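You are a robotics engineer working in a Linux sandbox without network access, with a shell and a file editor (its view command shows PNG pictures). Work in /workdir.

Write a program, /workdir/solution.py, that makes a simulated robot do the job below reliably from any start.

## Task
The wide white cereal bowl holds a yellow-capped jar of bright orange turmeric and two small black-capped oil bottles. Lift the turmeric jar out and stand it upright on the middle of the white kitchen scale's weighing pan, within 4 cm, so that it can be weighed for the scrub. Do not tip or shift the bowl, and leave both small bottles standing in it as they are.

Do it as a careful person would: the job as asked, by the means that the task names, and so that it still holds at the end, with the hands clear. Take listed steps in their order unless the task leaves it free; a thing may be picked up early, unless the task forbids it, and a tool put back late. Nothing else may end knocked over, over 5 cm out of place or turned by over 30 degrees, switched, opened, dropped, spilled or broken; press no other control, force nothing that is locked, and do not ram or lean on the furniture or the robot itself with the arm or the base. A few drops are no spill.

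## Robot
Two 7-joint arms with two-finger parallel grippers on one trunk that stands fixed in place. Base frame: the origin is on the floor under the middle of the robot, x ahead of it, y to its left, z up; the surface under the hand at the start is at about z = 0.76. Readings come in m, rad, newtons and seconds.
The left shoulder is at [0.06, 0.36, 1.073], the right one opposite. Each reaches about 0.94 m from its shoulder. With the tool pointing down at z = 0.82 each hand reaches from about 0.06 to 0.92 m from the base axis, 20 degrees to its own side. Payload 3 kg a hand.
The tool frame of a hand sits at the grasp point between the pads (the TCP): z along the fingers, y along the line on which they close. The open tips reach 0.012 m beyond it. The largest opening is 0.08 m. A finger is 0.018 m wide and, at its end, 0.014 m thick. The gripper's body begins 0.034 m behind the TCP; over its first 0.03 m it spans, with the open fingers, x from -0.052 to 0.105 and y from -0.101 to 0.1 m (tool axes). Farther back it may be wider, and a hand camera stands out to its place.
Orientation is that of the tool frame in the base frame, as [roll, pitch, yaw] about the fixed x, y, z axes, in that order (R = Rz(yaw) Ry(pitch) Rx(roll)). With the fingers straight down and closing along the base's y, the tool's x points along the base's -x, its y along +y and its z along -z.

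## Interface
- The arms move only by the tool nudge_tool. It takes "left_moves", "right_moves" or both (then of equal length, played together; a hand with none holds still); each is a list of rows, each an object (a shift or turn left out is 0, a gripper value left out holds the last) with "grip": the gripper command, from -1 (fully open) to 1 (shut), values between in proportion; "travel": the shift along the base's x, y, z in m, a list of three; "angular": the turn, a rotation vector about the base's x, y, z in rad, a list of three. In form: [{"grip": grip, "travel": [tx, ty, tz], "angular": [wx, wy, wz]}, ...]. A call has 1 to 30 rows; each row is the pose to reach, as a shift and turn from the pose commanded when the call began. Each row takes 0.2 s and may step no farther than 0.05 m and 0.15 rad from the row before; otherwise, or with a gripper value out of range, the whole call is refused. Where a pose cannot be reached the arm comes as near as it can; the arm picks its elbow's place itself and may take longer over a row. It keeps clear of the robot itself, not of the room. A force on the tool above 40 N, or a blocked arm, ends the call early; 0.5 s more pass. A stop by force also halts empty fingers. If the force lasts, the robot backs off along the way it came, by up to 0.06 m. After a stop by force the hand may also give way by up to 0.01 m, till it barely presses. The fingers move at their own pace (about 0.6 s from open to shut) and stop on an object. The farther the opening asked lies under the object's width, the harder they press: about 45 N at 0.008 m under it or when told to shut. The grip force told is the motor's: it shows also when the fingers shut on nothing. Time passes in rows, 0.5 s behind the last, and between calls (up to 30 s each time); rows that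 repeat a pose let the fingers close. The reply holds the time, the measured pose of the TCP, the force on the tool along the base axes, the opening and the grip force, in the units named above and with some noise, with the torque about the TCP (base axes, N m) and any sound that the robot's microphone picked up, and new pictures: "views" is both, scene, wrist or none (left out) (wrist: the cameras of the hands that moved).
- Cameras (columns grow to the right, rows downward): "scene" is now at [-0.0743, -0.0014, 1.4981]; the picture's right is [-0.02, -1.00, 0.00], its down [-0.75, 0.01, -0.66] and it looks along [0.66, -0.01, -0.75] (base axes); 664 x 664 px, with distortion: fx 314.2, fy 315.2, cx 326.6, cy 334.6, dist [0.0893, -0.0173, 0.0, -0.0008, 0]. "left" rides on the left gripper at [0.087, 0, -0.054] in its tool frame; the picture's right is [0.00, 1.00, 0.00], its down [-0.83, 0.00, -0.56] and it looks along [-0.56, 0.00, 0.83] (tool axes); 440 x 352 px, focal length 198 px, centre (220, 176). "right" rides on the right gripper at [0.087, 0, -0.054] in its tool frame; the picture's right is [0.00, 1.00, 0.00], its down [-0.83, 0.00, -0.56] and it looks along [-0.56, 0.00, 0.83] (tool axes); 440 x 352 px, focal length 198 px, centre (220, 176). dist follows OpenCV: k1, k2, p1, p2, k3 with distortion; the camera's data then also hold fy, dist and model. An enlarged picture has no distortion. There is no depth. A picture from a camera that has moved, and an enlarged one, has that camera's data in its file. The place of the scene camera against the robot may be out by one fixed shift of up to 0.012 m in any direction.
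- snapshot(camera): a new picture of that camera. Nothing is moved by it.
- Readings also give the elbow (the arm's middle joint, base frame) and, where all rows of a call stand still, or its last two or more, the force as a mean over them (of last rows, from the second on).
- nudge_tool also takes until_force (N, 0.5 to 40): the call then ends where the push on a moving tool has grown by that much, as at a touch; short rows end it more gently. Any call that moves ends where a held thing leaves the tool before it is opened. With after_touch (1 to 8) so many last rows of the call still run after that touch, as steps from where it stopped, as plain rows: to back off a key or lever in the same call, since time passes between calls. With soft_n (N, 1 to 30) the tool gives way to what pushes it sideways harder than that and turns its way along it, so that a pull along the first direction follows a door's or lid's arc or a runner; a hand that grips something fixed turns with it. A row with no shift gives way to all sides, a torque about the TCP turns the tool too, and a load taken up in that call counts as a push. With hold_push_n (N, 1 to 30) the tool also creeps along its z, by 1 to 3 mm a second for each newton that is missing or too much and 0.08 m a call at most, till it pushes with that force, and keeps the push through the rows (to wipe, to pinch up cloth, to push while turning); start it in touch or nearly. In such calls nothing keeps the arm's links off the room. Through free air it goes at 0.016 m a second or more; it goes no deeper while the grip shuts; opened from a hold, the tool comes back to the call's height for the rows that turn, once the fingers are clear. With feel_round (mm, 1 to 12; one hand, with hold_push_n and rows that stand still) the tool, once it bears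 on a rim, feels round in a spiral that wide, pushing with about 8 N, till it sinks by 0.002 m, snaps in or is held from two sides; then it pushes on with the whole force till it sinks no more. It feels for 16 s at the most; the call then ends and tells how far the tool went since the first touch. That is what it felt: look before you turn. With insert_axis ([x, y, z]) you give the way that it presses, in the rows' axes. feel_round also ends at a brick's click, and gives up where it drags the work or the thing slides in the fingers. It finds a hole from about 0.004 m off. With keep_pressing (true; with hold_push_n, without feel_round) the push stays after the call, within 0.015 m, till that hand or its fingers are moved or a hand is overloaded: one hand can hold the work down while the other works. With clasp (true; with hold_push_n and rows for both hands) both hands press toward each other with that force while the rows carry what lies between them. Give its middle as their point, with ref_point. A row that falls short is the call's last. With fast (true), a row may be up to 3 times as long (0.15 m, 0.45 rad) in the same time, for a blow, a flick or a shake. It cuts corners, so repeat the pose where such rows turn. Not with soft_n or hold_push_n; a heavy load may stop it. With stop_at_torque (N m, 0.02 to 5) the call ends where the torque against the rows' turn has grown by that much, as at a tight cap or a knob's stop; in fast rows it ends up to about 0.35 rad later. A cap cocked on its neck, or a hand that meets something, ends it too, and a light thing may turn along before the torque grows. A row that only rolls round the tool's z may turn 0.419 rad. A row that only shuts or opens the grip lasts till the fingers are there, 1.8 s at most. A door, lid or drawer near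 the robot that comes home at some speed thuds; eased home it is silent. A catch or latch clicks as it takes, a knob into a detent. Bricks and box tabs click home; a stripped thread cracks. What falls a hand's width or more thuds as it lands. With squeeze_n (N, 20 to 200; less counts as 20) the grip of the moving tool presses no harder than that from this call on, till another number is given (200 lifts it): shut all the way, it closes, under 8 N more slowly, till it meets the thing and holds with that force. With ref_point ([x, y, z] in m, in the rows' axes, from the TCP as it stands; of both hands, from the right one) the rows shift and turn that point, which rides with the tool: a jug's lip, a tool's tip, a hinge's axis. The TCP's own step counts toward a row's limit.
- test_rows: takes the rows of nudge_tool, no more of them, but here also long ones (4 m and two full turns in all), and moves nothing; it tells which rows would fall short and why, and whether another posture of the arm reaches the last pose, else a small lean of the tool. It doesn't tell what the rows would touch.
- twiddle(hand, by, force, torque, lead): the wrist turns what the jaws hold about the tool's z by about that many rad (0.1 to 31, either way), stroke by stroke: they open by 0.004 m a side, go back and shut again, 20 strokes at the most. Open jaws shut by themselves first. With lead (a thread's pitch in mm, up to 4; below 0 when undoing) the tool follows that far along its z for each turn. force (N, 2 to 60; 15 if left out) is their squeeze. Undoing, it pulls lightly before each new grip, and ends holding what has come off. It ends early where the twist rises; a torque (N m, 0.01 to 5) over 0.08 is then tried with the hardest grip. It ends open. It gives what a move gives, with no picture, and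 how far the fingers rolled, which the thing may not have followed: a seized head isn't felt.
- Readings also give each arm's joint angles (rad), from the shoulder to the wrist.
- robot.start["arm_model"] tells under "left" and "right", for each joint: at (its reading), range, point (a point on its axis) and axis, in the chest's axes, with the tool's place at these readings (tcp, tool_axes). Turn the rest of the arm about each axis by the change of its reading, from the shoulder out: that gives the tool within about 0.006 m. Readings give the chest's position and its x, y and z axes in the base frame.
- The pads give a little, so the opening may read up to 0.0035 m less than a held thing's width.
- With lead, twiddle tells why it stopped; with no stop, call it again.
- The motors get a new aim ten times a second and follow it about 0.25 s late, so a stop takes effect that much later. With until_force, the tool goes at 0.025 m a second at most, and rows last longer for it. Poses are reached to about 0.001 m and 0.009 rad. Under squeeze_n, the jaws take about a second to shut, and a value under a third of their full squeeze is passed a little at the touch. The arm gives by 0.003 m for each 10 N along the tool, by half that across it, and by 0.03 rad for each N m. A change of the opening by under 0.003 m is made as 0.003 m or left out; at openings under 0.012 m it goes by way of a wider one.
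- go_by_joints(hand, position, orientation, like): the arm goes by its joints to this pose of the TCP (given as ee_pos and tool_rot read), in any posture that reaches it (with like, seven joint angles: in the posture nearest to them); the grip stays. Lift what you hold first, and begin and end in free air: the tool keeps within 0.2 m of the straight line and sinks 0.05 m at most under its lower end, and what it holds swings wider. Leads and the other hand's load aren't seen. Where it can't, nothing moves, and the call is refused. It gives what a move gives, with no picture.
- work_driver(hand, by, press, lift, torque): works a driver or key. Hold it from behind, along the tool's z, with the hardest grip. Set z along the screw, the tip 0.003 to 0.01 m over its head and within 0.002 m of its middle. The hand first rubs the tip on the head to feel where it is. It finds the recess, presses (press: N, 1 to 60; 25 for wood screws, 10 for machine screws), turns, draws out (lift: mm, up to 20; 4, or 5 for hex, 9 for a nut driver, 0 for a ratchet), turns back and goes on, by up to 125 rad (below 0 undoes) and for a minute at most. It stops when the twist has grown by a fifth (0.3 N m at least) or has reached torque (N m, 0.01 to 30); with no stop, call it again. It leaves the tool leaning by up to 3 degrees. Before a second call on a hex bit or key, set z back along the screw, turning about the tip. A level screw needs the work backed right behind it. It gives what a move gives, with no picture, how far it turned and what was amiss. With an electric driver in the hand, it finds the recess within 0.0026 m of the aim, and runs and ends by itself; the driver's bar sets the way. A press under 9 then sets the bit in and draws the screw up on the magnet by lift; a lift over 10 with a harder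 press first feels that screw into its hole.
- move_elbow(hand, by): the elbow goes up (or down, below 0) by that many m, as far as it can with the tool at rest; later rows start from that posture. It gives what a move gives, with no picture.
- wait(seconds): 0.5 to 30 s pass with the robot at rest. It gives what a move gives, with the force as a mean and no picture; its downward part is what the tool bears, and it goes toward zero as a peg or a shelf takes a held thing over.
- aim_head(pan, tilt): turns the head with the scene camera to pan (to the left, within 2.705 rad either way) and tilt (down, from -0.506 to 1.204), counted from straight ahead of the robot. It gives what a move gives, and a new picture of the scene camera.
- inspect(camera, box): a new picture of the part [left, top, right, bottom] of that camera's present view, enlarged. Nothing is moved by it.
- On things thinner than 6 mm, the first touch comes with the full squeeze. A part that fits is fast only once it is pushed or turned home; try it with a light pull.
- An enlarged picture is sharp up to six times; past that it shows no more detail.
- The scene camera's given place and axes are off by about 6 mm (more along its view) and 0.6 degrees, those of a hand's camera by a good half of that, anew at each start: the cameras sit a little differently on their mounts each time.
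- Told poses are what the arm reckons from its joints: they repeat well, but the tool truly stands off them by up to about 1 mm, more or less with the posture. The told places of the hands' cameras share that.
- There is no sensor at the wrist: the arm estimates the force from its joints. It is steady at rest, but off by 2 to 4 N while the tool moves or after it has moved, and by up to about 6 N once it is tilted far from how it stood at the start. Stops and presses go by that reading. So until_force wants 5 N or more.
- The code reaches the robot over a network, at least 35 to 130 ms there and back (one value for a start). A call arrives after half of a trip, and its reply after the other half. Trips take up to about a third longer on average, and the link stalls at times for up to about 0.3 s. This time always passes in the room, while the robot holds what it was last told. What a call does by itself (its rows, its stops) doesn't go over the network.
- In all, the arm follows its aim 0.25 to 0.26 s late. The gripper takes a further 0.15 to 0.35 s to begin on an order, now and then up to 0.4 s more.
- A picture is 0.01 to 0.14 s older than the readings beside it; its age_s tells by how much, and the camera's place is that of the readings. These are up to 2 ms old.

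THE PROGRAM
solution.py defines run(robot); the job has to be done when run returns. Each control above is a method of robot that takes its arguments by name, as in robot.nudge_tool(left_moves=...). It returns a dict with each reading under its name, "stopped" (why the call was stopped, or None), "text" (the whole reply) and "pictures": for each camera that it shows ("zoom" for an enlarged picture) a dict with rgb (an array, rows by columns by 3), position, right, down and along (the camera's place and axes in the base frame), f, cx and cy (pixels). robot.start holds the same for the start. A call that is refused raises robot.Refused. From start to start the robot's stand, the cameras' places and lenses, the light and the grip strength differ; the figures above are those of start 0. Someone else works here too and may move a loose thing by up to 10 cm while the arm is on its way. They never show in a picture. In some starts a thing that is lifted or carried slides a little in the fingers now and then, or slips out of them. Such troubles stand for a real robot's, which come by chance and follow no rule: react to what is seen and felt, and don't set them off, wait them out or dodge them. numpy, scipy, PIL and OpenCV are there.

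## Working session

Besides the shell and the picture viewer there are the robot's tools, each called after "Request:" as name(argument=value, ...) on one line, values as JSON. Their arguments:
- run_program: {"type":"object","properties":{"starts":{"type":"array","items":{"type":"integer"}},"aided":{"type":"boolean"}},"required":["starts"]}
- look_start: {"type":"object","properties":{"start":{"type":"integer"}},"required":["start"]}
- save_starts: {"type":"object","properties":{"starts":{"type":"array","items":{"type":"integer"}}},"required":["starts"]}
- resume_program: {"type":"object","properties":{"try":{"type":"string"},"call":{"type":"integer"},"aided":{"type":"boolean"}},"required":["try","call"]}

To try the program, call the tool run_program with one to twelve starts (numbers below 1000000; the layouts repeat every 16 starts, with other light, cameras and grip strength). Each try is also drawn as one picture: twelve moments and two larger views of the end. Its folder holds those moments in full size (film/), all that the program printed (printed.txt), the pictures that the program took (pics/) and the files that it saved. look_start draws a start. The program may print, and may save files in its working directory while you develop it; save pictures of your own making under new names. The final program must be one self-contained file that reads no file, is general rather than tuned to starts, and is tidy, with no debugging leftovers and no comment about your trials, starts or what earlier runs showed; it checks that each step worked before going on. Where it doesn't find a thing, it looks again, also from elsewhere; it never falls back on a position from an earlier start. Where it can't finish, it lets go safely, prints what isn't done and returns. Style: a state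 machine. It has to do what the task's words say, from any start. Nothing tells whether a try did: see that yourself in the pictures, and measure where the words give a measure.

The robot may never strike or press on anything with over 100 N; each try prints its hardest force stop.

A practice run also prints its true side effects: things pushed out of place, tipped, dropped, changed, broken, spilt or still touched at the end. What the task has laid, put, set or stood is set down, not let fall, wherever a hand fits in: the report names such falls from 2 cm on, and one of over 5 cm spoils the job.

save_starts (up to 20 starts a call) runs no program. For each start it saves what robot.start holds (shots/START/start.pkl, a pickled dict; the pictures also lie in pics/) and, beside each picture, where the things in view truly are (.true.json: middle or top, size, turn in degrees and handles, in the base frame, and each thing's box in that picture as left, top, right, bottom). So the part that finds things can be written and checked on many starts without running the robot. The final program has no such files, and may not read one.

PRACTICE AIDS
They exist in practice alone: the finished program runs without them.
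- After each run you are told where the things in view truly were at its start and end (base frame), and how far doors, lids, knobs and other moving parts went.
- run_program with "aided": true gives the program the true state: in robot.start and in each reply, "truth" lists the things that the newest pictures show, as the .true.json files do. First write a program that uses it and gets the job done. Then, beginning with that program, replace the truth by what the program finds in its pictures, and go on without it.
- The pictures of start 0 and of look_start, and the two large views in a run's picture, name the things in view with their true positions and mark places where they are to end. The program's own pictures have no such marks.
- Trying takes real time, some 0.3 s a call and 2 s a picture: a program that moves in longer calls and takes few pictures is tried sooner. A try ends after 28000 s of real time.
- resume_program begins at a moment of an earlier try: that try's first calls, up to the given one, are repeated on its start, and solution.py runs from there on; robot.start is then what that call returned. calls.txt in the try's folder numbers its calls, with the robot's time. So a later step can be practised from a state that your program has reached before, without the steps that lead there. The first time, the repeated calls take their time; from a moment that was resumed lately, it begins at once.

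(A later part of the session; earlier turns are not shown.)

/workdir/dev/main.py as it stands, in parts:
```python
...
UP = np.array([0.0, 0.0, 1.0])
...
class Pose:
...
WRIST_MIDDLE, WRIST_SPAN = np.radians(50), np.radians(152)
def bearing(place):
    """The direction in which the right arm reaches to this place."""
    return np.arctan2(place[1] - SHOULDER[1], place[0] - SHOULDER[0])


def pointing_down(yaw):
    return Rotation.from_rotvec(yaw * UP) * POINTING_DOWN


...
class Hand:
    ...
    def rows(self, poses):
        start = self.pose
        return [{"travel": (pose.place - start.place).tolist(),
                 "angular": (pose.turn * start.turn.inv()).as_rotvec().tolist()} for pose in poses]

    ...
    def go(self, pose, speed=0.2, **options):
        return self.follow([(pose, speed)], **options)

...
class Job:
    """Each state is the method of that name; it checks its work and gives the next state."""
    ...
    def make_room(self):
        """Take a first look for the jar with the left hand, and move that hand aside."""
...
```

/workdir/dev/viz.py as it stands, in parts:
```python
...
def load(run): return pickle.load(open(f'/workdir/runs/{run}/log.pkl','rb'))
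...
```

```bash
cd /workdir && cat dev/hook.py dev/mk.py dev/summ.py dev/slides.py; ls dev; ls runs | tail -30
```

```text
def run(robot, script=None):
    import pickle, time
    out=open('log.txt','w'); L=[('start',{},robot.start)]; prev={}
    np.set_printoptions(precision=3,suppress=True)
    def P(*a): print(*a,file=out); out.flush()
    def truth(r):
        for t in r.get('truth',[]):
            n=t['name']
            if n=='lid' or 'centre' not in t or 'button' in n: continue
            c=np.array(t['centre'])
            if n in prev and (length(c-prev[n][0])>0.0025 or abs(t.get('tilt',0)-prev[n][1])>2):
                if n=='turmeric jar': P('      true jar',c,'tilt',t['tilt'],'rel',c-r['right_ee_pos'] if 'right_ee_pos' in r else '')
                else: P('      MOVED',n,c-prev[n][0],'yaw',t.get('yaw'),'tilt',t.get('tilt'))
                prev.pop(n)
            prev.setdefault(n,(c,t.get('tilt',0)))
    truth(robot.start)
    class W:
        start=robot.start; Refused=robot.Refused
        def __getattr__(s,n):
            def f(**kw):
                r=getattr(robot,n)(**kw); L.append((n,kw,r))
                if n=='nudge_tool': P('  ',len(L)-1,r['time_s'],r['right_ee_pos'],r['right_width'],r['right_grasp_force'],(r['stopped'] or '')[:70],[l[:150] for l in r['text'].split('\n') if not l.startswith(('left_','right_','chest','time_s','head','stopped','right joints','left joints'))] or '')
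                else: P('  ',len(L)-1,n,kw.get('camera',''),r['text'][:300] if n=='test_rows' else '')
                truth(r); return r
            return f
    job=Job(W())
    for st in State:
        n=st.name.lower()
        if hasattr(job,n):
            def wrap(f,n):
                def g():
                    P(n.upper()); r=f()
                    if n in('find_jar','approach'): P('    jar',job.jar.cap,job.jar.axis,'bowl',job.table.bowl,*job.table.bottles)
                    if n in('grasp','lift','aim','set_down') and job.held: P('    held',job.held.cap,job.held.axis,'pan',job.table.scale.pan)
                    return r
                return g
            setattr(job,n,wrap(getattr(job,n),n))
    try:
        if 'prepare' in globals(): prepare(job)
        job.run()
    finally:
        P('END',job.faults); pickle.dump(L,open('log.pkl','wb'))
import sys,pickle
plan={}
for a in sys.argv[1:]:
    n,c=a.split(':',1); plan[tuple(pickle.load(open(f'/workdir/shots/{n}/start.pkl','rb'))['left_ee_pos'])]=c
r=lambda f:open('/workdir/dev/'+f).read()
open('/workdir/solution.py','w').write(r('main.py')+r('hook.py')+r('faults.py')+f'\nPLAN={plan!r}\n')
from viz import *
import glob,os
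for pat in sys.argv[1:]:
  for d in sorted(glob.glob(f'/workdir/runs/{pat}*'),key=lambda d:(d.split('/')[-1][:3],int(d.split('start')[-1].split('_')[0]))):
    run=os.path.basename(d); L=load(run)
    log=open(d+'/log.txt').read().split('\n')
    states=[l for l in log if l and l[0]!=' ']
    ab={'MAKE_ROOM':'M','FIND_SCALE':'S','FIND_JAR':'J','APPROACH':'a','GRASP':'g','LIFT':'l','CARRY':'c','AIM':'i','SET_DOWN':'d','RELEASE':'r','CHECK_BOWL':'B'}
    out=''.join(ab.get(x,'['+x[:60]+']') for x in states)
    T=lambda n,i=len(L)-1:true_thing(L,i,n)
    if T('turmeric jar'):
        j=T('turmeric jar'); p=T('kitchen scale pan')
        out+=' off %s tilt %s'%(np.round((np.array(j['centre'])-p.get('top',p.get('centre')))*1000),j['tilt'])
        for n in('lavender oil bottle','tea tree oil bottle','cereal bowl'):
            a=[t for x in L for t in x[2].get('truth',[]) if t['name']==n]
            if a: out+=' | %s %dmm t%d (max %d) y%d'%(n[:3],1000*length(np.array(a[-1]['centre'])-a[0]['centre']),a[-1]['tilt'],max(t['tilt'] for t in a),a[-1]['yaw']-a[0]['yaw'])
    print(run,out)
from viz import *
import glob,os
for pat in sys.argv[1:]:
  for d in sorted(glob.glob(f'/workdir/runs/{pat}*')):
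    L=load(os.path.basename(d)); out=[]; prev=None
    for i,(n,kw,r) in enumerate(L):
        if n!='nudge_tool': continue
        j=[t for t in r.get('truth',[]) if t['name']=='turmeric jar']
        if not j: continue
        rel=pose_at(L,i).inverse().apply(np.array(j[0]['centre']))
        if prev is not None and length(rel-prev)>0.003 and r['right_width']<0.05: out.append(f"call{i} d{np.round(1000*(rel-prev))} w{r['right_width']} tilt{j[0]['tilt']}")
        prev=rel if 0.03<r['right_width']<0.05 else None
    print(os.path.basename(d),max(x[2].get('right_grasp_force',0) for x in L),*out)
all_left.png
all_right.png
all_scene.png
col.py
faults.py
hook.py
m.png
main.py
meas.py
mk.py
mos.py
pads.py
probe1.py
probe2.py
probehead.py
slides.py
summ.py
t1.py
t2.py
t3.py
t4.py
t5.py
t6.py
t7.py
t8.py
tr.py
viz.py
016_start30
016_start31
016_start32
016_start33
016_start34
016_start35
016_start36
016_start37
017_start38
017_start39
017_start40
017_start41
017_start42
017_start43
017_start44
017_start45
018_start33
018_start34
018_start35
018_start37
018_start38
019_start46
019_start47
019_start48
019_start49
019_start50
019_start51
019_start52
019_start53
019_start54
```

```bash
cd /workdir && sed -i 's/^RISE = .*/RISE = ((0.005, 0.036, 0.06), (0.019, 0.058, 0.08), (0.022, 0.085, 0.12))/' dev/main.py && cat dev/main.py dev/hook.py > solution.py && cat dev/faults.py dev/viz.py && cat runs/018_start33/log.txt | cut -c1-200 | head -120
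```

```text
def once(job,name,f,nth=1):
    orig=getattr(job,name); n=[0]
    def g():
        n[0]+=1
        if n[0]==nth:
            r=f()
            if r is not None: return r
        return orig()
    setattr(job,name,g)
def drop(job,legs,shift=None,turn=None):
    def f():
        H=job.hand; L=job.way_out[:legs]; job.way_out=[]
        if L: H.follow(L)
        if shift is not None:
            H.go(Pose(at_height(job.table.bowl+shift,H.pose.place[2]),H.pose.turn))
            H.go(Pose(at_height(H.pose.place,shift[2]),Rotation.from_rotvec(turn or [0,0,0])*H.pose.turn))
        H.set_opening(0.055); H.set_opening(0.055,0.055)
        return job.jar_lost()
    once(job,'carry',f)
def scale_off(job,state,d):
    def f(): job.table.scale=Scale(job.table.scale.pan+[*d,0],job.table.scale.yaw)
    once(job,state,f)
def bowl_off(job,d):
    def f():
        d3=np.array([*d,0]); job.jar=Jar(job.jar.cap+d3,job.jar.axis); job.table.bowl=job.table.bowl+d3; job.table.bottles=[b+d3 for b in job.table.bottles]
    once(job,'approach',f)
def give_up(job):
    def f(): raise CannotFinish('test')
    once(job,'aim',f)
def prepare(job):
    key=tuple(job.robot.start['left_ee_pos']); code=PLAN.get(key)
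    print('FAULT',code)
    if code: exec(code,globals(),{'job':job})
def cycles(job,profile,n=8):
    global LIFT_OFF
    LIFT_OFF=[(a/1000,h/1000,0.02 if h<10 else 0.04) for a,h in profile]
    job.MOST_VISITS=60; job.MOST_REGRASPS=20; orig=job.carry; k=[0]; out=[]
    def tilts():
        T={t['name']:t for t in job.robot.snapshot(camera='right')['truth']+job.hand.reply.get('truth',[])}
        return [T.get(n,{}).get('tilt',-1) for n in('turmeric jar','lavender oil bottle','tea tree oil bottle')]
    def g():
        k[0]+=1; H=job.hand; t=tilts(); out.append('L%d/%d/%d'%tuple(t))
        if k[0]>n or max(t[1:])>25:
            open('cyc.txt','w').write(str(profile)+' '+' '.join(out)+'\n'); job.carry=orig; return orig()
        H.set_opening(*[H.opening+0.005]*2,0.0)
        out.append('d%d/%d/%d'%tuple(tilts()))
        if not H.holds_jar: return job.jar_lost()
        job.see_held_jar(H.view())
        H.go(job.grasp_pose,0.02,until_force=TOUCH_FORCE)
        return State.RELEASE
    job.carry=g
import sys, pickle
sys.path.insert(0,'/workdir/dev')
from main import *
np.set_printoptions(precision=3,suppress=True)
def load(run): return pickle.load(open(f'/workdir/runs/{run}/log.pkl','rb'))
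def draw(view,jars,scale=3,crop=None):
    im=cv2.resize(np.asarray(view.picture['rgb'],np.uint8)[...,::-1].copy(),None,fx=scale,fy=scale,interpolation=cv2.INTER_CUBIC)
    cols=[(255,0,0),(0,200,0),(255,0,255),(0,0,255),(255,255,0)]
    for j,c in zip(jars,cols):
        for o in jar_outlines(view,j):
            cv2.polylines(im,[np.round((o+0.5)*scale-0.5).astype(np.int32)],True,c,1)
    if crop is not None:
        p=((view.project(crop[0])+0.5)*scale).astype(int); r=crop[1]*scale
        im=cv2.getRectSubPix(im,(2*r,2*r),(float(p[0]),float(p[1])))
    return im
def true_thing(L,i,name):
    for n,kw,r in L[i::-1]:
        for t in r.get('truth',[]):
            if t['name']==name: return t
def pose_at(L,i,side='right'):
    for n,kw,r in L[i::-1]:
        if f'{side}_ee_pos' in r: return Pose(np.array(r[f'{side}_ee_pos']),Rotation.from_euler('xyz',r[f'{side}_tool_rot']))
def view_at(L,i):
    errs=[]
    for k,(n,kw,r) in enumerate(L[:i+1]):
        if 'right' in (r.get('pictures') or {}) and k>2 and [x[2]['right_width'] for x in L[k::-1] if 'right_width' in x[2]][0]>0.079:
            e=camera_mount_error(View(r['pictures']['right']),pose_at(L,k))
            if e is not None: errs.append(e)
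    return View(L[i][2]['pictures']['right'],pose_at(L,i).turn.apply(np.median(errs,axis=0)) if errs else 0)
MAKE_ROOM
   1 3.2 [0.5194, -0.1618, 1.0777] 0.0799 0.1  
FIND_SCALE
   2 snapshot right 
FIND_JAR
   3 snapshot left 
   4 snapshot scene 
   5 8.4 [0.4346, 0.1992, 0.9852] 0.0799 0.1  
   6 snapshot right 
    jar [0.48  0.136 0.864] [0. 0. 1.] bowl [0.48  0.148 0.828] [0.457 0.162 0.854] [0.487 0.166 0.854]
APPROACH
   7 10.3 [0.4345, 0.1991, 0.9853] 0.0659 0.1  
   8 12.7 [0.48, 0.1363, 0.9057] 0.0659 0.1  
   9 snapshot right 
    jar [0.48  0.135 0.863] [0.011 0.015 1.   ] bowl [0.48  0.148 0.828] [0.457 0.162 0.854] [0.487 0.166 0.854]
GRASP
   10 15.8 [0.48, 0.1345, 0.8441] 0.0659 0.0  
   11 snapshot right 
   12 17.6 [0.4801, 0.1343, 0.844] 0.0418 38.8  
    held [-0.002  0.    -0.018] [-0.042 -0.021 -0.999] pan [ 0.694 -0.124  0.778]
LIFT
   13 19.0 [0.4805, 0.1312, 0.8657] 0.0418 39.3  
      true jar [0.481 0.13  0.841] tilt 2 rel [ 0.001 -0.001 -0.025]
      MOVED tea tree oil bottle [ 0.002 -0.003 -0.002] yaw -99.0 tilt 1
   14 snapshot right 
    held [-0.002  0.    -0.018] [-0.033 -0.022 -0.999] pan [ 0.694 -0.124  0.778]
   15 21.4 [0.4852, 0.1133, 0.9459] 0.0418 38.9  
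      true jar [0.485 0.113 0.922] tilt 2 rel [-0.    -0.    -0.024]
      MOVED tea tree oil bottle [ 0.001 -0.003 -0.001] yaw -102.0 tilt 5
   16 22.5 [0.5091, -0.0021, 0.9459] 0.0418 39.0  
      true jar [ 0.509 -0.003  0.922] tilt 2 rel [-0.    -0.001 -0.024]
   17 23.7 [0.5098, -0.0023, 0.86] 0.0418 39.3  
      true jar [ 0.51  -0.003  0.836] tilt 2 rel [ 0.    -0.001 -0.024]
   18 24.8 [0.5099, -0.0023, 0.8599] 0.0548 0.1  
      true jar [ 0.507 -0.073  0.783] tilt 91 rel [-0.003 -0.071 -0.077]
   19 25.8 [0.5099, -0.0024, 0.8598] 0.0548 0.0  
   20 27.0 [0.5093, -0.0021, 0.9007] 0.0548 0.1  
FIND_JAR
   21 28.1 [0.5093, -0.0022, 0.9005] 0.0799 0.1  
   22 30.1 [0.482, 0.0635, 0.9856] 0.0799 0.2  
   23 snapshot right 
    jar [ 0.504 -0.116  0.775] [-0.008 -1.    -0.005] bowl [0.48  0.148 0.828] [0.457 0.162 0.854] [0.487 0.166 0.854]
FIND_JAR
   24 31.8 [0.4871, -0.0473, 0.9846] 0.0799 0.1  
   25 snapshot right 
    jar [ 0.505 -0.115  0.782] [-0.004 -0.998  0.065] bowl [0.48  0.148 0.828] [0.457 0.162 0.854] [0.487 0.166 0.854]
APPROACH
   26 33.6 [0.4872, -0.0473, 0.9846] 0.0659 0.0  
   27 36.5 [0.5068, -0.1034, 0.8381] 0.0659 0.0  
   28 snapshot right 
    jar [ 0.505 -0.114  0.781] [-0.008 -1.     0.022] bowl [0.48  0.148 0.828] [0.457 0.162 0.854] [0.487 0.166 0.854]
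GRASP
   29 39.7 [0.5055, -0.0868, 0.7799] 0.0659 0.1  
   30 snapshot right 
   31 41.4 [0.5053, -0.0869, 0.7798] 0.0418 39.3  
      true jar [ 0.506 -0.071  0.781] tilt 90 rel [0.001 0.016 0.001]
    held [ 0.026  0.    -0.009] [ 0.973  0.008 -0.231] pan [ 0.693 -0.125  0.778]
LIFT
   32 42.8 [0.5051, -0.087, 0.8015] 0.0418 39.0  
      true jar [ 0.505 -0.072  0.803] tilt 90 rel [-0.     0.015  0.002]
   33 snapshot right 
    held [ 0.026  0.    -0.009] [ 0.964  0.001 -0.266] pan [ 0.693 -0.125  0.778]
CARRY
   34 51.5 [0.6707, -0.1195, 0.9031] 0.0418 38.9  
      true jar [ 0.666 -0.117  0.889] tilt 17 rel [-0.005  0.002 -0.014]
   35 53.6 [0.6713, -0.1142, 0.905] 0.0418 39.0 stopped in row 2 (right hand): the arm was blocked; the commanded pose ['right hand out of reach, approached as far as the arm can: row 2 (row 2: joint 
      true jar [ 0.667 -0.112  0.89 ] tilt 15 rel [-0.004  0.002 -0.015]
FIND_SCALE
   36 snapshot right 
   37 59.8 [0.6864, -0.0558, 0.9853] 0.0418 38.9  ['hardest press of base, trunk or arm so far: 54 N', 'stops so far: 1']
      true jar [ 0.685 -0.042  0.979] tilt 59 rel [-0.001  0.014 -0.006]
   38 snapshot right 
CARRY
   39 65.6 [0.6938, -0.1174, 0.9052] 0.0418 38.7  ['right hand out of reach, approached as far as the arm can: row 24 (row 24: joint 5 at its end (1 is at the shoulder); short by 0.006 m and 0.122 rad
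      true jar [ 0.69  -0.116  0.89 ] tilt 11 rel [-0.004  0.001 -0.015]
AIM
   40 snapshot right 
    held [ 0.026 -0.001 -0.009] [ 0.908  0.052 -0.415] pan [ 0.692 -0.124  0.778]
SET_DOWN
   41 66.9 [0.693, -0.1177, 0.9022] 0.0418 38.8  ['right hand out of reach, approached as far as the arm can: row 1 (row 1: joint 5 at its end (1 is at the shoulder); short by 0.009 m and 0.035 rad)',
      true jar [ 0.689 -0.117  0.887] tilt 10 rel [-0.004  0.001 -0.015]
   42 67.8 [0.6933, -0.1187, 0.8978] 0.0418 38.9  ['right hand out of reach, approached as far as the arm can: row 2 (row 2: joint 5 at its end (1 is at the shoulder); short by 0.003 m and 0.017 rad)'
      true jar [ 0.69  -0.118  0.883] tilt 10 rel [-0.003  0.001 -0.015]
   43 snapshot right 
    held [ 0.025 -0.001 -0.008] [ 0.904  0.047 -0.425] pan [ 0.692 -0.124  0.778]
CARRY
   44 69.5 [0.6894, -0.1273, 0.896] 0.0418 39.2  ['hardest press of base, trunk or arm so far: 54 N', 'stops so far: 1']
      true jar [ 0.686 -0.13   0.881] tilt 10 rel [-0.003 -0.003 -0.015]
AIM
   45 snapshot right 
    held [ 0.026  0.    -0.006] [ 0.621 -0.068 -0.781] pan [ 0.692 -0.124  0.778]
FIND_SCALE
   46 snapshot right 
   47 76.2 [0.6851, -0.0549, 0.9854] 0.0418 39.1  ['hardest press of base, trunk or arm so far: 54 N', 'stops so far: 1']
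      true jar [ 0.684 -0.041  0.979] tilt 59 rel [-0.001  0.014 -0.006]
   48 snapshot right 
CARRY
   49 81.2 [0.6769, -0.1265, 0.8959] 0.0418 38.4  ['hardest press of base, trunk or arm so far: 54 N', 'stops so far: 1']
      true jar [ 0.667 -0.128  0.884] tilt 36 rel [-0.01  -0.002 -0.012]
AIM
   50 snapshot right 
    held [ 0.026 -0.    -0.006] [ 0.601 -0.072 -0.796] pan [ 0.693 -0.123  0.778]
SET_DOWN
   51 83.1 [0.6757, -0.1263, 0.8669] 0.0418 39.2  ['hardest press of base, trunk or arm so far: 54 N', 'stops so far: 1']
      true jar [ 0.666 -0.128  0.856] tilt 37 rel [-0.01  -0.002 -0.011]
   52 85.5 [0.6764, -0.1262, 0.8391] 0.0418 39.0 stopped in row 8 (right hand): the force on the tool changed by as muc ['hardest press of base, trunk or arm so far: 54 N', 'stops so far: 1']
      true jar [ 0.666 -0.128  0.828] tilt 37 rel [-0.01  -0.002 -0.011]
   53 snapshot right 
    held [ 0.026 -0.    -0.007] [ 0.609 -0.086 -0.789] pan [ 0.693 -0.123  0.778]
CARRY
   54 87.5 [0.6758, -0.1265, 0.8961] 0.0418 39.0  ['hardest press of base, trunk or arm so far: 54 N', 'stops so far: 1']
      true jar [ 0.666 -0.128  0.884] tilt 37 rel [-0.01  -0.002 -0.012]
AIM
   55 snapshot right 
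    held [ 0.026  0.    -0.007] [ 0.589 -0.08  -0.804] pan [ 0.693 -0.123  0.778]
FIND_SCALE
   56 snapshot right 
   57 93.1 [0.6852, -0.0533, 0.9846] 0.0418 38.9  ['hardest press of base, trunk or arm so far: 54 N', 'stops so far: 1']
      true jar [ 0.684 -0.04   0.978] tilt 59 rel [-0.001  0.013 -0.007]
   58 snapshot right 
```

Request:
run_program(starts=[0,1,31,34,35,36,55,56], aided=true)

```text
start 0: the program ran to its end; ended at 41 s after 25 calls; force stops 0; side effects: none; picture: runs/020_start0/film.png
truly, at the start (base frame, m): turmeric jar middle [0.53, 0.083, 0.82], turned -90.0 degrees; kitchen scale pan top [0.743, -0.175, 0.778], turned -90.0 degrees; cereal bowl middle [0.53, 0.1, 0.794], turned -90.0 degrees; lavender oil bottle middle [0.539, 0.118, 0.809], turned -87.0 degrees; tea tree oil bottle middle [0.508, 0.112, 0.812], turned -95.0 degrees; lid middle [0.531, 0.086, 0.864], turned -90.0 degrees; lid middle [0.539, 0.118, 0.843], turned -87.0 degrees; lid middle [0.508, 0.113, 0.846], turned -95.0 degrees; mixing spatula middle [0.72, 0.125, 0.762], turned -12.0 degrees; kitchen scale tare button middle [0.639, -0.23, 0.779], slid to -0.0 (shut 0.0, open 0.002); large measuring spoon middle [0.765, 0.258, 0.769], turned 20.0 degrees; kitchen scale middle [0.725, -0.175, 0.769], turned -90.0 degrees; quilted glass jar middle [0.761, 0.351, 0.811], turned -90.0 degrees; medium measuring spoon middle [0.759, 0.05, 0.766], turned 7.0 degrees; small measuring spoon middle [0.741, 0.001, 0.765], turned -2.0 degrees; honey bottle middle [0.766, 0.441, 0.788], turned -66.0 degrees
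truly, at the end (base frame, m): turmeric jar middle [0.745, -0.177, 0.828], turned -105.0 degrees; kitchen scale pan top [0.743, -0.175, 0.778], turned -90.0 degrees; cereal bowl middle [0.53, 0.1, 0.794], turned -90.0 degrees; lavender oil bottle middle [0.54, 0.117, 0.808], turned -86.0 degrees; tea tree oil bottle middle [0.511, 0.106, 0.808], turned -100.0 degrees; lid middle [0.51, 0.105, 0.843], turned -100.0 degrees; lid middle [0.54, 0.115, 0.843], turned -86.0 degrees; mixing spatula middle [0.72, 0.125, 0.762], turned -12.0 degrees; vanilla cap middle [0.71, 0.645, 0.858], turned -78.0 degrees; medium measuring spoon middle [0.759, 0.05, 0.766], turned 7.0 degrees; large measuring spoon middle [0.765, 0.258, 0.769], turned 20.0 degrees; quilted glass jar middle [0.761, 0.351, 0.811], turned -90.0 degrees; small measuring spoon middle [0.741, 0.001, 0.765], turned -2.0 degrees; vanilla extract bottle middle [0.71, 0.645, 0.811], turned -78.0 degrees
truly, parts that move: kitchen scale tare button slides from 0 (shut) to 2 (open) mm: -0 at the start, -0 to -0 on the way, -0 at the end
Done: the turmeric jar stands on the middle of the scale's pan.

start 1: the program ran to its end; ended at 39 s after 25 calls; force stops 0; side effects: none; picture: runs/020_start1/film.png
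truly, at the start (base frame, m): turmeric jar middle [0.48, 0.133, 0.82], turned -90.0 degrees; kitchen scale pan top [0.693, -0.125, 0.778], turned -90.0 degrees; cereal bowl middle [0.48, 0.15, 0.794], turned -90.0 degrees; lavender oil bottle middle [0.489, 0.168, 0.809], turned -87.0 degrees; tea tree oil bottle middle [0.458, 0.162, 0.812], turned -95.0 degrees; kitchen scale tare button middle [0.589, -0.18, 0.779], slid to -0.0 (shut 0.0, open 0.002); lid middle [0.481, 0.136, 0.864], turned -90.0 degrees; lid middle [0.489, 0.168, 0.843], turned -87.0 degrees; kitchen scale middle [0.675, -0.125, 0.769], turned -90.0 degrees; lid middle [0.458, 0.163, 0.846], turned -95.0 degrees; quilted glass jar middle [0.711, 0.401, 0.811], turned -90.0 degrees; mixing spatula middle [0.67, 0.175, 0.762], turned -12.0 degrees; large measuring spoon middle [0.715, 0.308, 0.769], turned 20.0 degrees; medium measuring spoon middle [0.709, 0.1, 0.766], turned 7.0 degrees; honey bottle middle [0.716, 0.491, 0.788], turned -66.0 degrees; small measuring spoon middle [0.691, 0.051, 0.765], turned -2.0 degrees
truly, at the end (base frame, m): turmeric jar middle [0.694, -0.129, 0.828], turned -99.0 degrees; kitchen scale pan top [0.693, -0.125, 0.778], turned -90.0 degrees; cereal bowl middle [0.48, 0.15, 0.794], turned -90.0 degrees; lavender oil bottle middle [0.491, 0.166, 0.808], turned -84.0 degrees; tea tree oil bottle middle [0.461, 0.157, 0.808], turned -101.0 degrees; lid middle [0.461, 0.157, 0.843], turned -101.0 degrees; lid middle [0.491, 0.165, 0.843], turned -84.0 degrees; vanilla cap middle [0.66, 0.695, 0.858], turned -78.0 degrees; mixing spatula middle [0.67, 0.175, 0.762], turned -12.0 degrees; vanilla extract bottle middle [0.66, 0.695, 0.811], turned -78.0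 degrees; medium measuring spoon middle [0.709, 0.1, 0.766], turned 7.0 degrees; small measuring spoon middle [0.691, 0.051, 0.765], turned -2.0 degrees; large measuring spoon middle [0.715, 0.308, 0.769], turned 20.0 degrees; quilted glass jar middle [0.711, 0.401, 0.811], turned -90.0 degrees; metal screw band middle [0.685, 0.598, 0.768], turned -60.0 degrees; honey bottle middle [0.716, 0.491, 0.788], turned -66.0 degrees
truly, parts that move: kitchen scale tare button slides from 0 (shut) to 2 (open) mm: -0 at the start, -0 to -0 on the way, -0 at the end
Done: the turmeric jar stands on the middle of the scale's pan.

start 31: the program ran to its end; ended at 84 s after 56 calls; force stops 0; side effects: none; picture: runs/020_start31/film.png
truly, at the start (base frame, m): turmeric jar middle [0.53, 0.134, 0.82], turned -90.0 degrees; kitchen scale pan top [0.743, -0.125, 0.778], turned -90.0 degrees; cereal bowl middle [0.53, 0.15, 0.794], turned -90.0 degrees; lavender oil bottle middle [0.539, 0.169, 0.809], turned -87.0 degrees; tea tree oil bottle middle [0.508, 0.163, 0.812], turned -95.0 degrees; lid middle [0.531, 0.136, 0.864], turned -90.0 degrees; lid middle [0.539, 0.168, 0.843], turned -87.0 degrees; lid middle [0.508, 0.163, 0.846], turned -95.0 degrees; kitchen scale tare button middle [0.639, -0.18, 0.779], slid to -0.0 (shut 0.0, open 0.002); kitchen scale middle [0.725, -0.125, 0.769], turned -90.0 degrees; mixing spatula middle [0.72, 0.175, 0.762], turned -12.0 degrees; medium measuring spoon middle [0.759, 0.1, 0.766], turned 7.0 degrees; large measuring spoon middle [0.765, 0.308, 0.769], turned 20.0 degrees; quilted glass jar middle [0.761, 0.401, 0.811], turned -90.0 degrees; small measuring spoon middle [0.741, 0.051, 0.765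], turned -2.0 degrees; honey bottle middle [0.766, 0.491, 0.788], turned -66.0 degrees
truly, at the end (base frame, m): turmeric jar middle [0.744, -0.127, 0.828], turned -97.0 degrees; kitchen scale pan top [0.743, -0.125, 0.778], turned -90.0 degrees; cereal bowl middle [0.53, 0.15, 0.794], turned -90.0 degrees; lavender oil bottle middle [0.54, 0.166, 0.808], turned -86.0 degrees; tea tree oil bottle middle [0.511, 0.156, 0.808], turned -104.0 degrees; lid middle [0.511, 0.156, 0.843], turned -104.0 degrees; lid middle [0.54, 0.166, 0.842], turned -86.0 degrees; mixing spatula middle [0.72, 0.175, 0.762], turned -12.0 degrees; medium measuring spoon middle [0.759, 0.1, 0.766], turned 7.0 degrees; large measuring spoon middle [0.765, 0.308, 0.769], turned 20.0 degrees; small measuring spoon middle [0.741, 0.051, 0.765], turned -2.0 degrees; quilted glass jar middle [0.761, 0.401, 0.811], turned -90.0 degrees; vanilla extract bottle middle [0.71, 0.695, 0.811], turned -78.0 degrees
truly, parts that move: kitchen scale tare button slides from 0 (shut) to 2 (open) mm: -0 at the start, -0 to -0 on the way, -0 at the end
Done: the turmeric jar stands on the middle of the scale's pan.

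start 34: the program ran to its end; ended at 40 s after 25 calls; force stops 0; side effects: none; picture: runs/020_start34/film.png
truly, at the start (base frame, m): turmeric jar middle [0.53, 0.133, 0.82], turned -90.0 degrees; kitchen scale pan top [0.743, -0.125, 0.778], turned -90.0 degrees; cereal bowl middle [0.53, 0.15, 0.794], turned -90.0 degrees; lavender oil bottle middle [0.539, 0.168, 0.809], turned -87.0 degrees; tea tree oil bottle middle [0.508, 0.162, 0.812], turned -95.0 degrees; lid middle [0.531, 0.136, 0.864], turned -90.0 degrees; lid middle [0.508, 0.163, 0.846], turned -95.0 degrees; lid middle [0.539, 0.168, 0.843], turned -87.0 degrees; kitchen scale tare button middle [0.639, -0.18, 0.779], slid to -0.0 (shut 0.0, open 0.002); kitchen scale middle [0.725, -0.125, 0.769], turned -90.0 degrees; mixing spatula middle [0.72, 0.175, 0.762], turned -12.0 degrees; small measuring spoon middle [0.741, 0.051, 0.765], turned -2.0 degrees; medium measuring spoon middle [0.759, 0.1, 0.766], turned 7.0 degrees; large measuring spoon middle [0.765, 0.308, 0.769], turned 20.0 degrees; quilted glass jar middle [0.761, 0.401, 0.811], turned -90.0 degrees
truly, at the end (base frame, m): turmeric jar middle [0.746, -0.127, 0.828], turned -101.0 degrees; kitchen scale pan top [0.743, -0.125, 0.778], turned -90.0 degrees; cereal bowl middle [0.53, 0.15, 0.794], turned -90.0 degrees; lavender oil bottle middle [0.541, 0.167, 0.809], turned -86.0 degrees; tea tree oil bottle middle [0.511, 0.156, 0.809], turned -99.0 degrees; lid middle [0.512, 0.153, 0.843], turned -99.0 degrees; lid middle [0.541, 0.165, 0.843], turned -86.0 degrees; mixing spatula middle [0.72, 0.175, 0.762], turned -12.0 degrees; vanilla cap middle [0.71, 0.695, 0.858], turned -78.0 degrees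; medium measuring spoon middle [0.759, 0.1, 0.766], turned 7.0 degrees; small measuring spoon middle [0.741, 0.051, 0.765], turned -2.0 degrees; large measuring spoon middle [0.765, 0.308, 0.769], turned 20.0 degrees; quilted glass jar middle [0.761, 0.401, 0.811], turned -90.0 degrees; vanilla extract bottle middle [0.71, 0.695, 0.811], turned -78.0 degrees
truly, parts that move: kitchen scale tare button slides from 0 (shut) to 2 (open) mm: -0 at the start, -0 to -0 on the way, -0 at the end
Done: the turmeric jar stands on the middle of the scale's pan.

start 35: the program ran to its end; ended at 61 s after 39 calls; force stops 0; side effects: none; picture: runs/020_start35/film.png
truly, at the start (base frame, m): turmeric jar middle [0.53, 0.083, 0.82], turned -90.0 degrees; kitchen scale pan top [0.743, -0.175, 0.778], turned -90.0 degrees; cereal bowl middle [0.53, 0.1, 0.794], turned -90.0 degrees; lavender oil bottle middle [0.539, 0.118, 0.809], turned -87.0 degrees; tea tree oil bottle middle [0.508, 0.112, 0.812], turned -95.0 degrees; kitchen scale tare button middle [0.639, -0.23, 0.779], slid to -0.0 (shut 0.0, open 0.002); lid middle [0.531, 0.086, 0.864], turned -90.0 degrees; lid middle [0.539, 0.118, 0.843], turned -87.0 degrees; lid middle [0.508, 0.113, 0.846], turned -95.0 degrees; kitchen scale middle [0.725, -0.175, 0.769], turned -90.0 degrees; quilted glass jar middle [0.761, 0.351, 0.811], turned -90.0 degrees; mixing spatula middle [0.72, 0.125, 0.762], turned -12.0 degrees; large measuring spoon middle [0.765, 0.258, 0.769], turned 20.0 degrees; small measuring spoon middle [0.741, 0.001, 0.765], turned -2.0 degrees; honey bottle middle [0.766, 0.441, 0.788], turned -66.0 degrees; medium measuring spoon middle [0.759, 0.05, 0.766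], turned 7.0 degrees
truly, at the end (base frame, m): turmeric jar middle [0.744, -0.179, 0.828], turned -97.0 degrees; kitchen scale pan top [0.743, -0.175, 0.778], turned -90.0 degrees; cereal bowl middle [0.53, 0.1, 0.794], turned -90.0 degrees; lavender oil bottle middle [0.541, 0.117, 0.808], turned -82.0 degrees; tea tree oil bottle middle [0.511, 0.107, 0.808], turned -103.0 degrees; lid middle [0.511, 0.107, 0.843], turned -103.0 degrees; lid middle [0.541, 0.116, 0.843], turned -82.0 degrees; mixing spatula middle [0.72, 0.125, 0.762], turned -12.0 degrees; vanilla cap middle [0.71, 0.645, 0.858], turned -78.0 degrees; medium measuring spoon middle [0.759, 0.05, 0.766], turned 7.0 degrees; large measuring spoon middle [0.765, 0.258, 0.769], turned 20.0 degrees; quilted glass jar middle [0.761, 0.351, 0.811], turned -90.0 degrees; small measuring spoon middle [0.741, 0.001, 0.765], turned -2.0 degrees; vanilla extract bottle middle [0.71, 0.645, 0.811], turned -78.0 degrees
truly, parts that move: kitchen scale tare button slides from 0 (shut) to 2 (open) mm: -0 at the start, -0 to -0 on the way, -0 at the end
Done: the turmeric jar stands on the middle of the scale's pan.

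start 36: the program ran to its end; ended at 40 s after 25 calls; force stops 0; side effects: none; picture: runs/020_start36/film.png
truly, at the start (base frame, m): turmeric jar middle [0.48, 0.134, 0.82], turned -90.0 degrees; kitchen scale pan top [0.693, -0.125, 0.778], turned -90.0 degrees; cereal bowl middle [0.48, 0.15, 0.794], turned -90.0 degrees; lavender oil bottle middle [0.489, 0.169, 0.809], turned -87.0 degrees; tea tree oil bottle middle [0.458, 0.163, 0.812], turned -95.0 degrees; lid middle [0.489, 0.168, 0.843], turned -87.0 degrees; lid middle [0.481, 0.136, 0.864], turned -90.0 degrees; lid middle [0.458, 0.163, 0.846], turned -95.0 degrees; mixing spatula middle [0.67, 0.175, 0.762], turned -12.0 degrees; kitchen scale tare button middle [0.589, -0.18, 0.779], slid to -0.0 (shut 0.0, open 0.002); quilted glass jar middle [0.711, 0.401, 0.811], turned -90.0 degrees; large measuring spoon middle [0.715, 0.308, 0.769], turned 20.0 degrees; medium measuring spoon middle [0.709, 0.1, 0.766], turned 7.0 degrees; kitchen scale middle [0.675, -0.125, 0.769], turned -90.0 degrees; honey bottle middle [0.716, 0.491, 0.788], turned -66.0 degrees; small measuring spoon middle [0.691, 0.051, 0.765], turned -2.0 degrees
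truly, at the end (base frame, m): turmeric jar middle [0.694, -0.13, 0.828], turned -100.0 degrees; kitchen scale pan top [0.693, -0.125, 0.778], turned -90.0 degrees; cereal bowl middle [0.48, 0.15, 0.794], turned -90.0 degrees; lavender oil bottle middle [0.49, 0.167, 0.808], turned -85.0 degrees; tea tree oil bottle middle [0.461, 0.156, 0.808], turned -97.0 degrees; lid middle [0.46, 0.156, 0.843], turned -97.0 degrees; lid middle [0.49, 0.165, 0.843], turned -85.0 degrees; mixing spatula middle [0.67, 0.175, 0.762], turned -12.0 degrees; medium measuring spoon middle [0.709, 0.1, 0.766], turned 7.0 degrees; vanilla extract bottle middle [0.66, 0.695, 0.811], turned -78.0 degrees; small measuring spoon middle [0.691, 0.051, 0.765], turned -2.0 degrees; large measuring spoon middle [0.715, 0.308, 0.769], turned 20.0 degrees; quilted glass jar middle [0.711, 0.401, 0.811], turned -90.0 degrees; metal screw band middle [0.685, 0.599, 0.768], turned -60.0 degrees; honey bottle middle [0.716, 0.491, 0.788], turned -66.0 degrees; flat metal lid middle [0.685, 0.598, 0.761], turned -76.0 degrees
truly, parts that move: kitchen scale tare button slides from 0 (shut) to 2 (open) mm: -0 at the start, -0 to -0 on the way, -0 at the end
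Done: the turmeric jar stands on the middle of the scale's pan.

start 55: the program ran to its end; ended at 41 s after 25 calls; force stops 0; side effects: none; picture: runs/020_start55/film.png
truly, at the start (base frame, m): turmeric jar middle [0.48, 0.133, 0.82], turned -90.0 degrees; kitchen scale pan top [0.693, -0.125, 0.778], turned -90.0 degrees; cereal bowl middle [0.48, 0.15, 0.794], turned -90.0 degrees; lavender oil bottle middle [0.489, 0.168, 0.809], turned -87.0 degrees; tea tree oil bottle middle [0.458, 0.162, 0.812], turned -95.0 degrees; lid middle [0.489, 0.168, 0.843], turned -87.0 degrees; lid middle [0.481, 0.136, 0.864], turned -90.0 degrees; lid middle [0.458, 0.163, 0.846], turned -95.0 degrees; kitchen scale tare button middle [0.589, -0.18, 0.779], slid to -0.0 (shut 0.0, open 0.002); kitchen scale middle [0.675, -0.125, 0.769], turned -90.0 degrees; quilted glass jar middle [0.711, 0.401, 0.811], turned -90.0 degrees; mixing spatula middle [0.67, 0.175, 0.762], turned -12.0 degrees; large measuring spoon middle [0.715, 0.308, 0.769], turned 20.0 degrees; medium measuring spoon middle [0.709, 0.1, 0.766], turned 7.0 degrees; honey bottle middle [0.716, 0.491, 0.788], turned -66.0 degrees; small measuring spoon middle [0.691, 0.051, 0.765], turned -2.0 degrees
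truly, at the end (base frame, m): turmeric jar middle [0.694, -0.126, 0.828], turned -95.0 degrees; kitchen scale pan top [0.693, -0.125, 0.778], turned -90.0 degrees; cereal bowl middle [0.48, 0.15, 0.794], turned -90.0 degrees; lavender oil bottle middle [0.49, 0.167, 0.808], turned -85.0 degrees; tea tree oil bottle middle [0.461, 0.156, 0.808], turned -92.0 degrees; lid middle [0.46, 0.156, 0.843], turned -92.0 degrees; lid middle [0.49, 0.166, 0.843], turned -85.0 degrees; vanilla cap middle [0.66, 0.695, 0.858], turned -78.0 degrees; mixing spatula middle [0.67, 0.175, 0.762], turned -12.0 degrees; medium measuring spoon middle [0.709, 0.1, 0.766], turned 7.0 degrees; vanilla extract bottle middle [0.66, 0.695, 0.811], turned -78.0 degrees; small measuring spoon middle [0.691, 0.051, 0.765], turned -2.0 degrees; large measuring spoon middle [0.715, 0.308, 0.769], turned 20.0 degrees; quilted glass jar middle [0.711, 0.401, 0.811], turned -90.0 degrees; metal screw band middle [0.685, 0.598, 0.768], turned -60.0 degrees; honey bottle middle [0.716, 0.491, 0.788], turned -66.0 degrees
truly, parts that move: kitchen scale tare button slides from 0 (shut) to 2 (open) mm: -0 at the start, -0 to -0 on the way, -0 at the end
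Done: the turmeric jar stands on the middle of the scale's pan.

start 56: the program ran to its end; ended at 44 s after 28 calls; force stops 0; side effects: none; picture: runs/020_start56/film.png
truly, at the start (base frame, m): turmeric jar middle [0.53, 0.133, 0.82], turned -90.0 degrees; kitchen scale pan top [0.743, -0.125, 0.778], turned -90.0 degrees; cereal bowl middle [0.53, 0.15, 0.794], turned -90.0 degrees; lavender oil bottle middle [0.539, 0.168, 0.809], turned -87.0 degrees; tea tree oil bottle middle [0.508, 0.162, 0.812], turned -95.0 degrees; lid middle [0.531, 0.136, 0.864], turned -90.0 degrees; lid middle [0.539, 0.168, 0.843], turned -87.0 degrees; kitchen scale tare button middle [0.639, -0.18, 0.779], slid to -0.0 (shut 0.0, open 0.002); lid middle [0.508, 0.163, 0.846], turned -95.0 degrees; kitchen scale middle [0.725, -0.125, 0.769], turned -90.0 degrees; mixing spatula middle [0.72, 0.175, 0.762], turned -12.0 degrees; quilted glass jar middle [0.761, 0.401, 0.811], turned -90.0 degrees; large measuring spoon middle [0.765, 0.308, 0.769], turned 20.0 degrees; medium measuring spoon middle [0.759, 0.1, 0.766], turned 7.0 degrees; small measuring spoon middle [0.741, 0.051, 0.765], turned -2.0 degrees; honey bottle middle [0.766, 0.491, 0.788], turned -66.0 degrees
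truly, at the end (base frame, m): turmeric jar middle [0.744, -0.127, 0.828], turned -96.0 degrees; kitchen scale pan top [0.743, -0.125, 0.778], turned -90.0 degrees; cereal bowl middle [0.53, 0.15, 0.794], turned -90.0 degrees; lavender oil bottle middle [0.54, 0.167, 0.808], turned -85.0 degrees; tea tree oil bottle middle [0.511, 0.155, 0.808], turned -95.0 degrees; lid middle [0.511, 0.155, 0.843], turned -95.0 degrees; lid middle [0.54, 0.166, 0.843], turned -85.0 degrees; mixing spatula middle [0.72, 0.175, 0.762], turned -12.0 degrees; vanilla cap middle [0.71, 0.695, 0.858], turned -78.0 degrees; medium measuring spoon middle [0.759, 0.1, 0.766], turned 7.0 degrees; small measuring spoon middle [0.741, 0.051, 0.765], turned -2.0 degrees; large measuring spoon middle [0.765, 0.308, 0.769], turned 20.0 degrees; quilted glass jar middle [0.761, 0.401, 0.811], turned -90.0 degrees; vanilla extract bottle middle [0.71, 0.695, 0.811], turned -78.0 degrees
truly, parts that move: kitchen scale tare button slides from 0 (shut) to 2 (open) mm: -0 at the start, -0 to -0 on the way, -0 at the end
Done: the turmeric jar stands on the middle of the scale's pan.
```

```bash
cd /workdir/dev && python summ.py 020 && python slides.py 020 && cut -c1-160 ../runs/020_start56/log.txt | sed -n '/^LIFT/,$p' | head -50
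```

```text
020_start0 MSJaglcidrJB[END []] off [ 2. -2. 50.] tilt 0 | lav 1mm t3 (max 3) y1 | tea 7mm t1 (max 4) y-5 | cer 0mm t0 (max 0) y0
020_start1 MSJaglcidrJB[END []] off [ 1. -4. 50.] tilt 0 | lav 3mm t2 (max 3) y3 | tea 7mm t1 (max 2) y-6 | cer 0mm t0 (max 0) y0
020_start31 MSJaglrJaglrJaaglcidrJB[END []] off [ 1. -2. 50.] tilt 0 | lav 3mm t0 (max 8) y1 | tea 8mm t0 (max 11) y-9 | cer 0mm t0 (max 0) y0
020_start34 MSJaglcidrJB[END []] off [ 3. -2. 50.] tilt 0 | lav 2mm t3 (max 3) y1 | tea 7mm t5 (max 5) y-4 | cer 0mm t0 (max 0) y0
020_start35 MSJaglrJaglcidrJB[END []] off [ 1. -4. 50.] tilt 0 | lav 2mm t1 (max 3) y5 | tea 7mm t0 (max 8) y-8 | cer 0mm t0 (max 0) y0
020_start36 MSJaglcidrJB[END []] off [ 1. -5. 50.] tilt 0 | lav 2mm t2 (max 3) y2 | tea 8mm t1 (max 3) y-2 | cer 0mm t0 (max 0) y0
020_start55 MSJaglcidrJB[END []] off [ 1. -1. 50.] tilt 0 | lav 1mm t2 (max 3) y2 | tea 7mm t1 (max 3) y3 | cer 0mm t0 (max 0) y0
020_start56 MSJJaglcidrJB[END []] off [ 1. -2. 50.] tilt 0 | lav 1mm t2 (max 3) y2 | tea 8mm t0 (max 3) y0 | cer 0mm t0 (max 0) y0
020_start0 44.5
020_start1 29.0 call13 d[-5. -2. 36.] w0.0381 tilt4
020_start31 35.5 call11 d[-4. -0. 15.] w0.0384 tilt7 call25 d[-4. -0. 13.] w0.0384 tilt12
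020_start34 31.3
020_start35 31.4 call11 d[-5.  0. 15.] w0.0381 tilt8
020_start36 44.3
020_start55 28.3
020_start56 40.2
LIFT
   14 22.8 [0.5306, 0.1305, 0.866] 0.042 40.2  
      true jar [0.53  0.13  0.842] tilt 3 rel [-0.001 -0.001 -0.024]
      MOVED tea tree oil bottle [ 0.002 -0.003 -0.001] yaw -98.0 tilt 3
   15 snapshot right 
    held [-0.003  0.    -0.018] [-0.038 -0.017 -0.999] pan [ 0.746 -0.124  0.778]
CARRY
   16 27.4 [0.746, -0.1263, 0.8957] 0.042 39.9  
      true jar [ 0.746 -0.126  0.871] tilt 1 rel [ 0.     0.    -0.025]
      MOVED tea tree oil bottle [ 0.001 -0.004 -0.003] yaw -95.0 tilt 0
AIM
   17 snapshot right 
    held [-0.003  0.    -0.018] [-0.046 -0.015 -0.999] pan [ 0.742 -0.127  0.778]
SET_DOWN
   18 29.4 [0.743, -0.1294, 0.8692] 0.042 39.9  
      true jar [ 0.743 -0.128  0.845] tilt 1 rel [ 0.     0.001 -0.024]
   19 31.3 [0.7439, -0.1284, 0.8523] 0.042 39.9 stopped in row 6 (right hand): the force on the tool changed by as muc 
      true jar [ 0.744 -0.127  0.828] tilt 0 rel [ 0.     0.001 -0.024]
   20 snapshot right 
    held [-0.004  0.    -0.018] [-0.046 -0.019 -0.999] pan [ 0.742 -0.124  0.778]
RELEASE
   21 34.5 [0.7438, -0.1284, 0.8523] 0.0658 0.2  
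   22 36.4 [0.7426, -0.1314, 0.9122] 0.0658 0.0  
FIND_JAR
   23 37.4 [0.7427, -0.1315, 0.9122] 0.0798 0.0  
   24 39.2 [0.7353, -0.0554, 0.9855] 0.0798 0.1  
   25 snapshot right 
    jar [ 0.744 -0.127  0.87 ] [0. 0. 1.] bowl [0.53  0.147 0.828] [0.508 0.162 0.854] [0.539 0.166 0.854]
CHECK_BOWL
   26 42.7 [0.4941, 0.2056, 0.9854] 0.0798 0.0  
   27 snapshot right 
   28 44.2 [0.4942, 0.205, 1.0597] 0.0798 0.1  
END []
```

```bash
cd /workdir/dev && cut -c1-160 ../runs/020_start1/log.txt | sed -n '/^LIFT/,/^FIND_JAR/p' | head -50; ls ../runs/020_start1 ../runs/020_start1/film; cat ../runs/020_start1/calls.txt | cut -c1-150 | sed -n 10,16p
```

```text
LIFT
   11 18.6 [0.4808, 0.1328, 0.8658] 0.042 28.7  
      true jar [0.481 0.131 0.841] tilt 3 rel [ 0.    -0.002 -0.025]
      MOVED tea tree oil bottle [ 0.002 -0.003 -0.003] yaw -98.0 tilt 2
   12 snapshot right 
    held [-0.002 -0.    -0.018] [-0.042 -0.016 -0.999] pan [ 0.692 -0.124  0.778]
CARRY
   13 23.1 [0.6916, -0.1255, 0.8962] 0.0381 28.7  
      true jar [ 0.694 -0.119  0.836] tilt 4 rel [ 0.002  0.007 -0.06 ]
      MOVED lavender oil bottle [ 0.002 -0.002 -0.001] yaw -84.0 tilt 2
AIM
   14 snapshot right 
    held [-0.011  0.     0.022] [-0.09   0.028 -0.996] pan [ 0.692 -0.124  0.778]
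SET_DOWN
   15 24.8 [0.6936, -0.1379, 0.9079] 0.0381 27.9  
      true jar [ 0.693 -0.129  0.848] tilt 1 rel [-0.001  0.009 -0.06 ]
   16 27.0 [0.6939, -0.1363, 0.8883] 0.0381 28.4 stopped in row 8 (right hand): the force on the tool changed by as muc 
      true jar [ 0.694 -0.128  0.828] tilt 1 rel [ 0.     0.008 -0.06 ]
   17 snapshot right 
    held [-0.011 -0.     0.022] [-0.1    0.025 -0.995] pan [ 0.692 -0.127  0.778]
RELEASE
   18 30.3 [0.6939, -0.1369, 0.888] 0.066 0.0  
   19 31.9 [0.696, -0.1421, 0.948] 0.066 0.1  
FIND_JAR
../runs/020_start1:
calls.txt
film
film.png
log.pkl
log.txt
pics
printed.txt
solution.py

../runs/020_start1/film:
00_0s.png
01_8s.png
02_8s.png
03_15s.png
04_15s.png
05_23s.png
06_23s.png
07_30s.png
08_30s.png
09_38s.png
10_38s.png
11_39s.png
10 17.2 s nudge_tool
11 18.6 s nudge_tool
12 18.7 s snapshot
13 23.1 s nudge_tool
14 23.2 s snapshot
15 24.8 s nudge_tool
16 27.0 s nudge_tool
```

```bash
cd /workdir && python -c "
import pickle
s=pickle.load(open('shots/0/start.pkl','rb'))
m=s['arm_model']['right']
for k,v in m.items():
    if isinstance(v,list) and isinstance(v[0],dict):
        for j in v: print(j)
    else: print(k,v)
"
cat > dev/probe3.py <<'EOF'

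def run(robot):
    out=open('log.txt','w')
    job=Job(robot); job.make_room(); H=job.hand
    spots=[np.array([0.53,-0.05,0.86]),np.array([0.64,-0.03,0.86]),np.array([0.743,-0.125,0.86])]
    for sp in spots:
        H.go(Pose(sp+0.08*UP,pointing_down(bearing(sp)+WRIST_MIDDLE)))
        for lean in (45,-70,-45,20):
            res=[]
            for yaw in range(-100,201,25):
                t=pointing_down(bearing(sp)+np.radians(yaw))
                poses=[Pose(sp+0.08*UP,pointing_down(bearing(sp)+np.radians(yaw+50)/2)),Pose(sp+0.08*UP,t),Pose(sp+0.04*UP,t*Rotation.from_euler('y',np.radians(-lean))),Pose(sp-0.03*UP,t*Rotation.from_euler('y',np.radians(-lean)))]
                r=robot.test_rows(right_moves=H.rows(poses))
                print(sp,lean,yaw,[k for k in r],r['text'][:400].replace('\n',' | '),file=out)
EOF
cat dev/main.py dev/probe3.py > solution.py
```

```text
at [0.10559, -0.02007, 0.08308, 2.10138, 0.00244, 1.06046, 0.1878]
range [[-2.86234, 2.86234], [-1.72788, 1.72788], [-2.86234, 2.86234], [0.10472, 3.03687], [-2.86234, 2.86234], [-0.57596, 3.12414], [-3.64774, 2.07694]]
point [[0.06, -0.36, 0.0], [0.06, -0.36, 0.0], [0.0537, -0.3607, 0.3159], [0.1347, -0.3452, 0.3176], [0.5034, -0.275, 0.2019], [0.5034, -0.275, 0.2019], [0.5898, -0.2585, 0.0949]]
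axis [[0.0, 0.0, 1.0], [-0.1054, 0.9944, 0.0], [-0.02, -0.0021, 0.9998], [-0.1876, 0.9822, -0.0017], [0.8572, 0.1629, -0.4886], [-0.1864, 0.9825, 0.0005], [-0.0002, 0.0005, -1.0]]
slides [False, False, False, False, False, False, False]
tcp [0.5898, -0.2584, -0.0051]
tool_axes [[-1.0, 0.0003, 0.0002], [0.0003, 1.0, 0.0005], [-0.0002, 0.0005, -1.0]]
```

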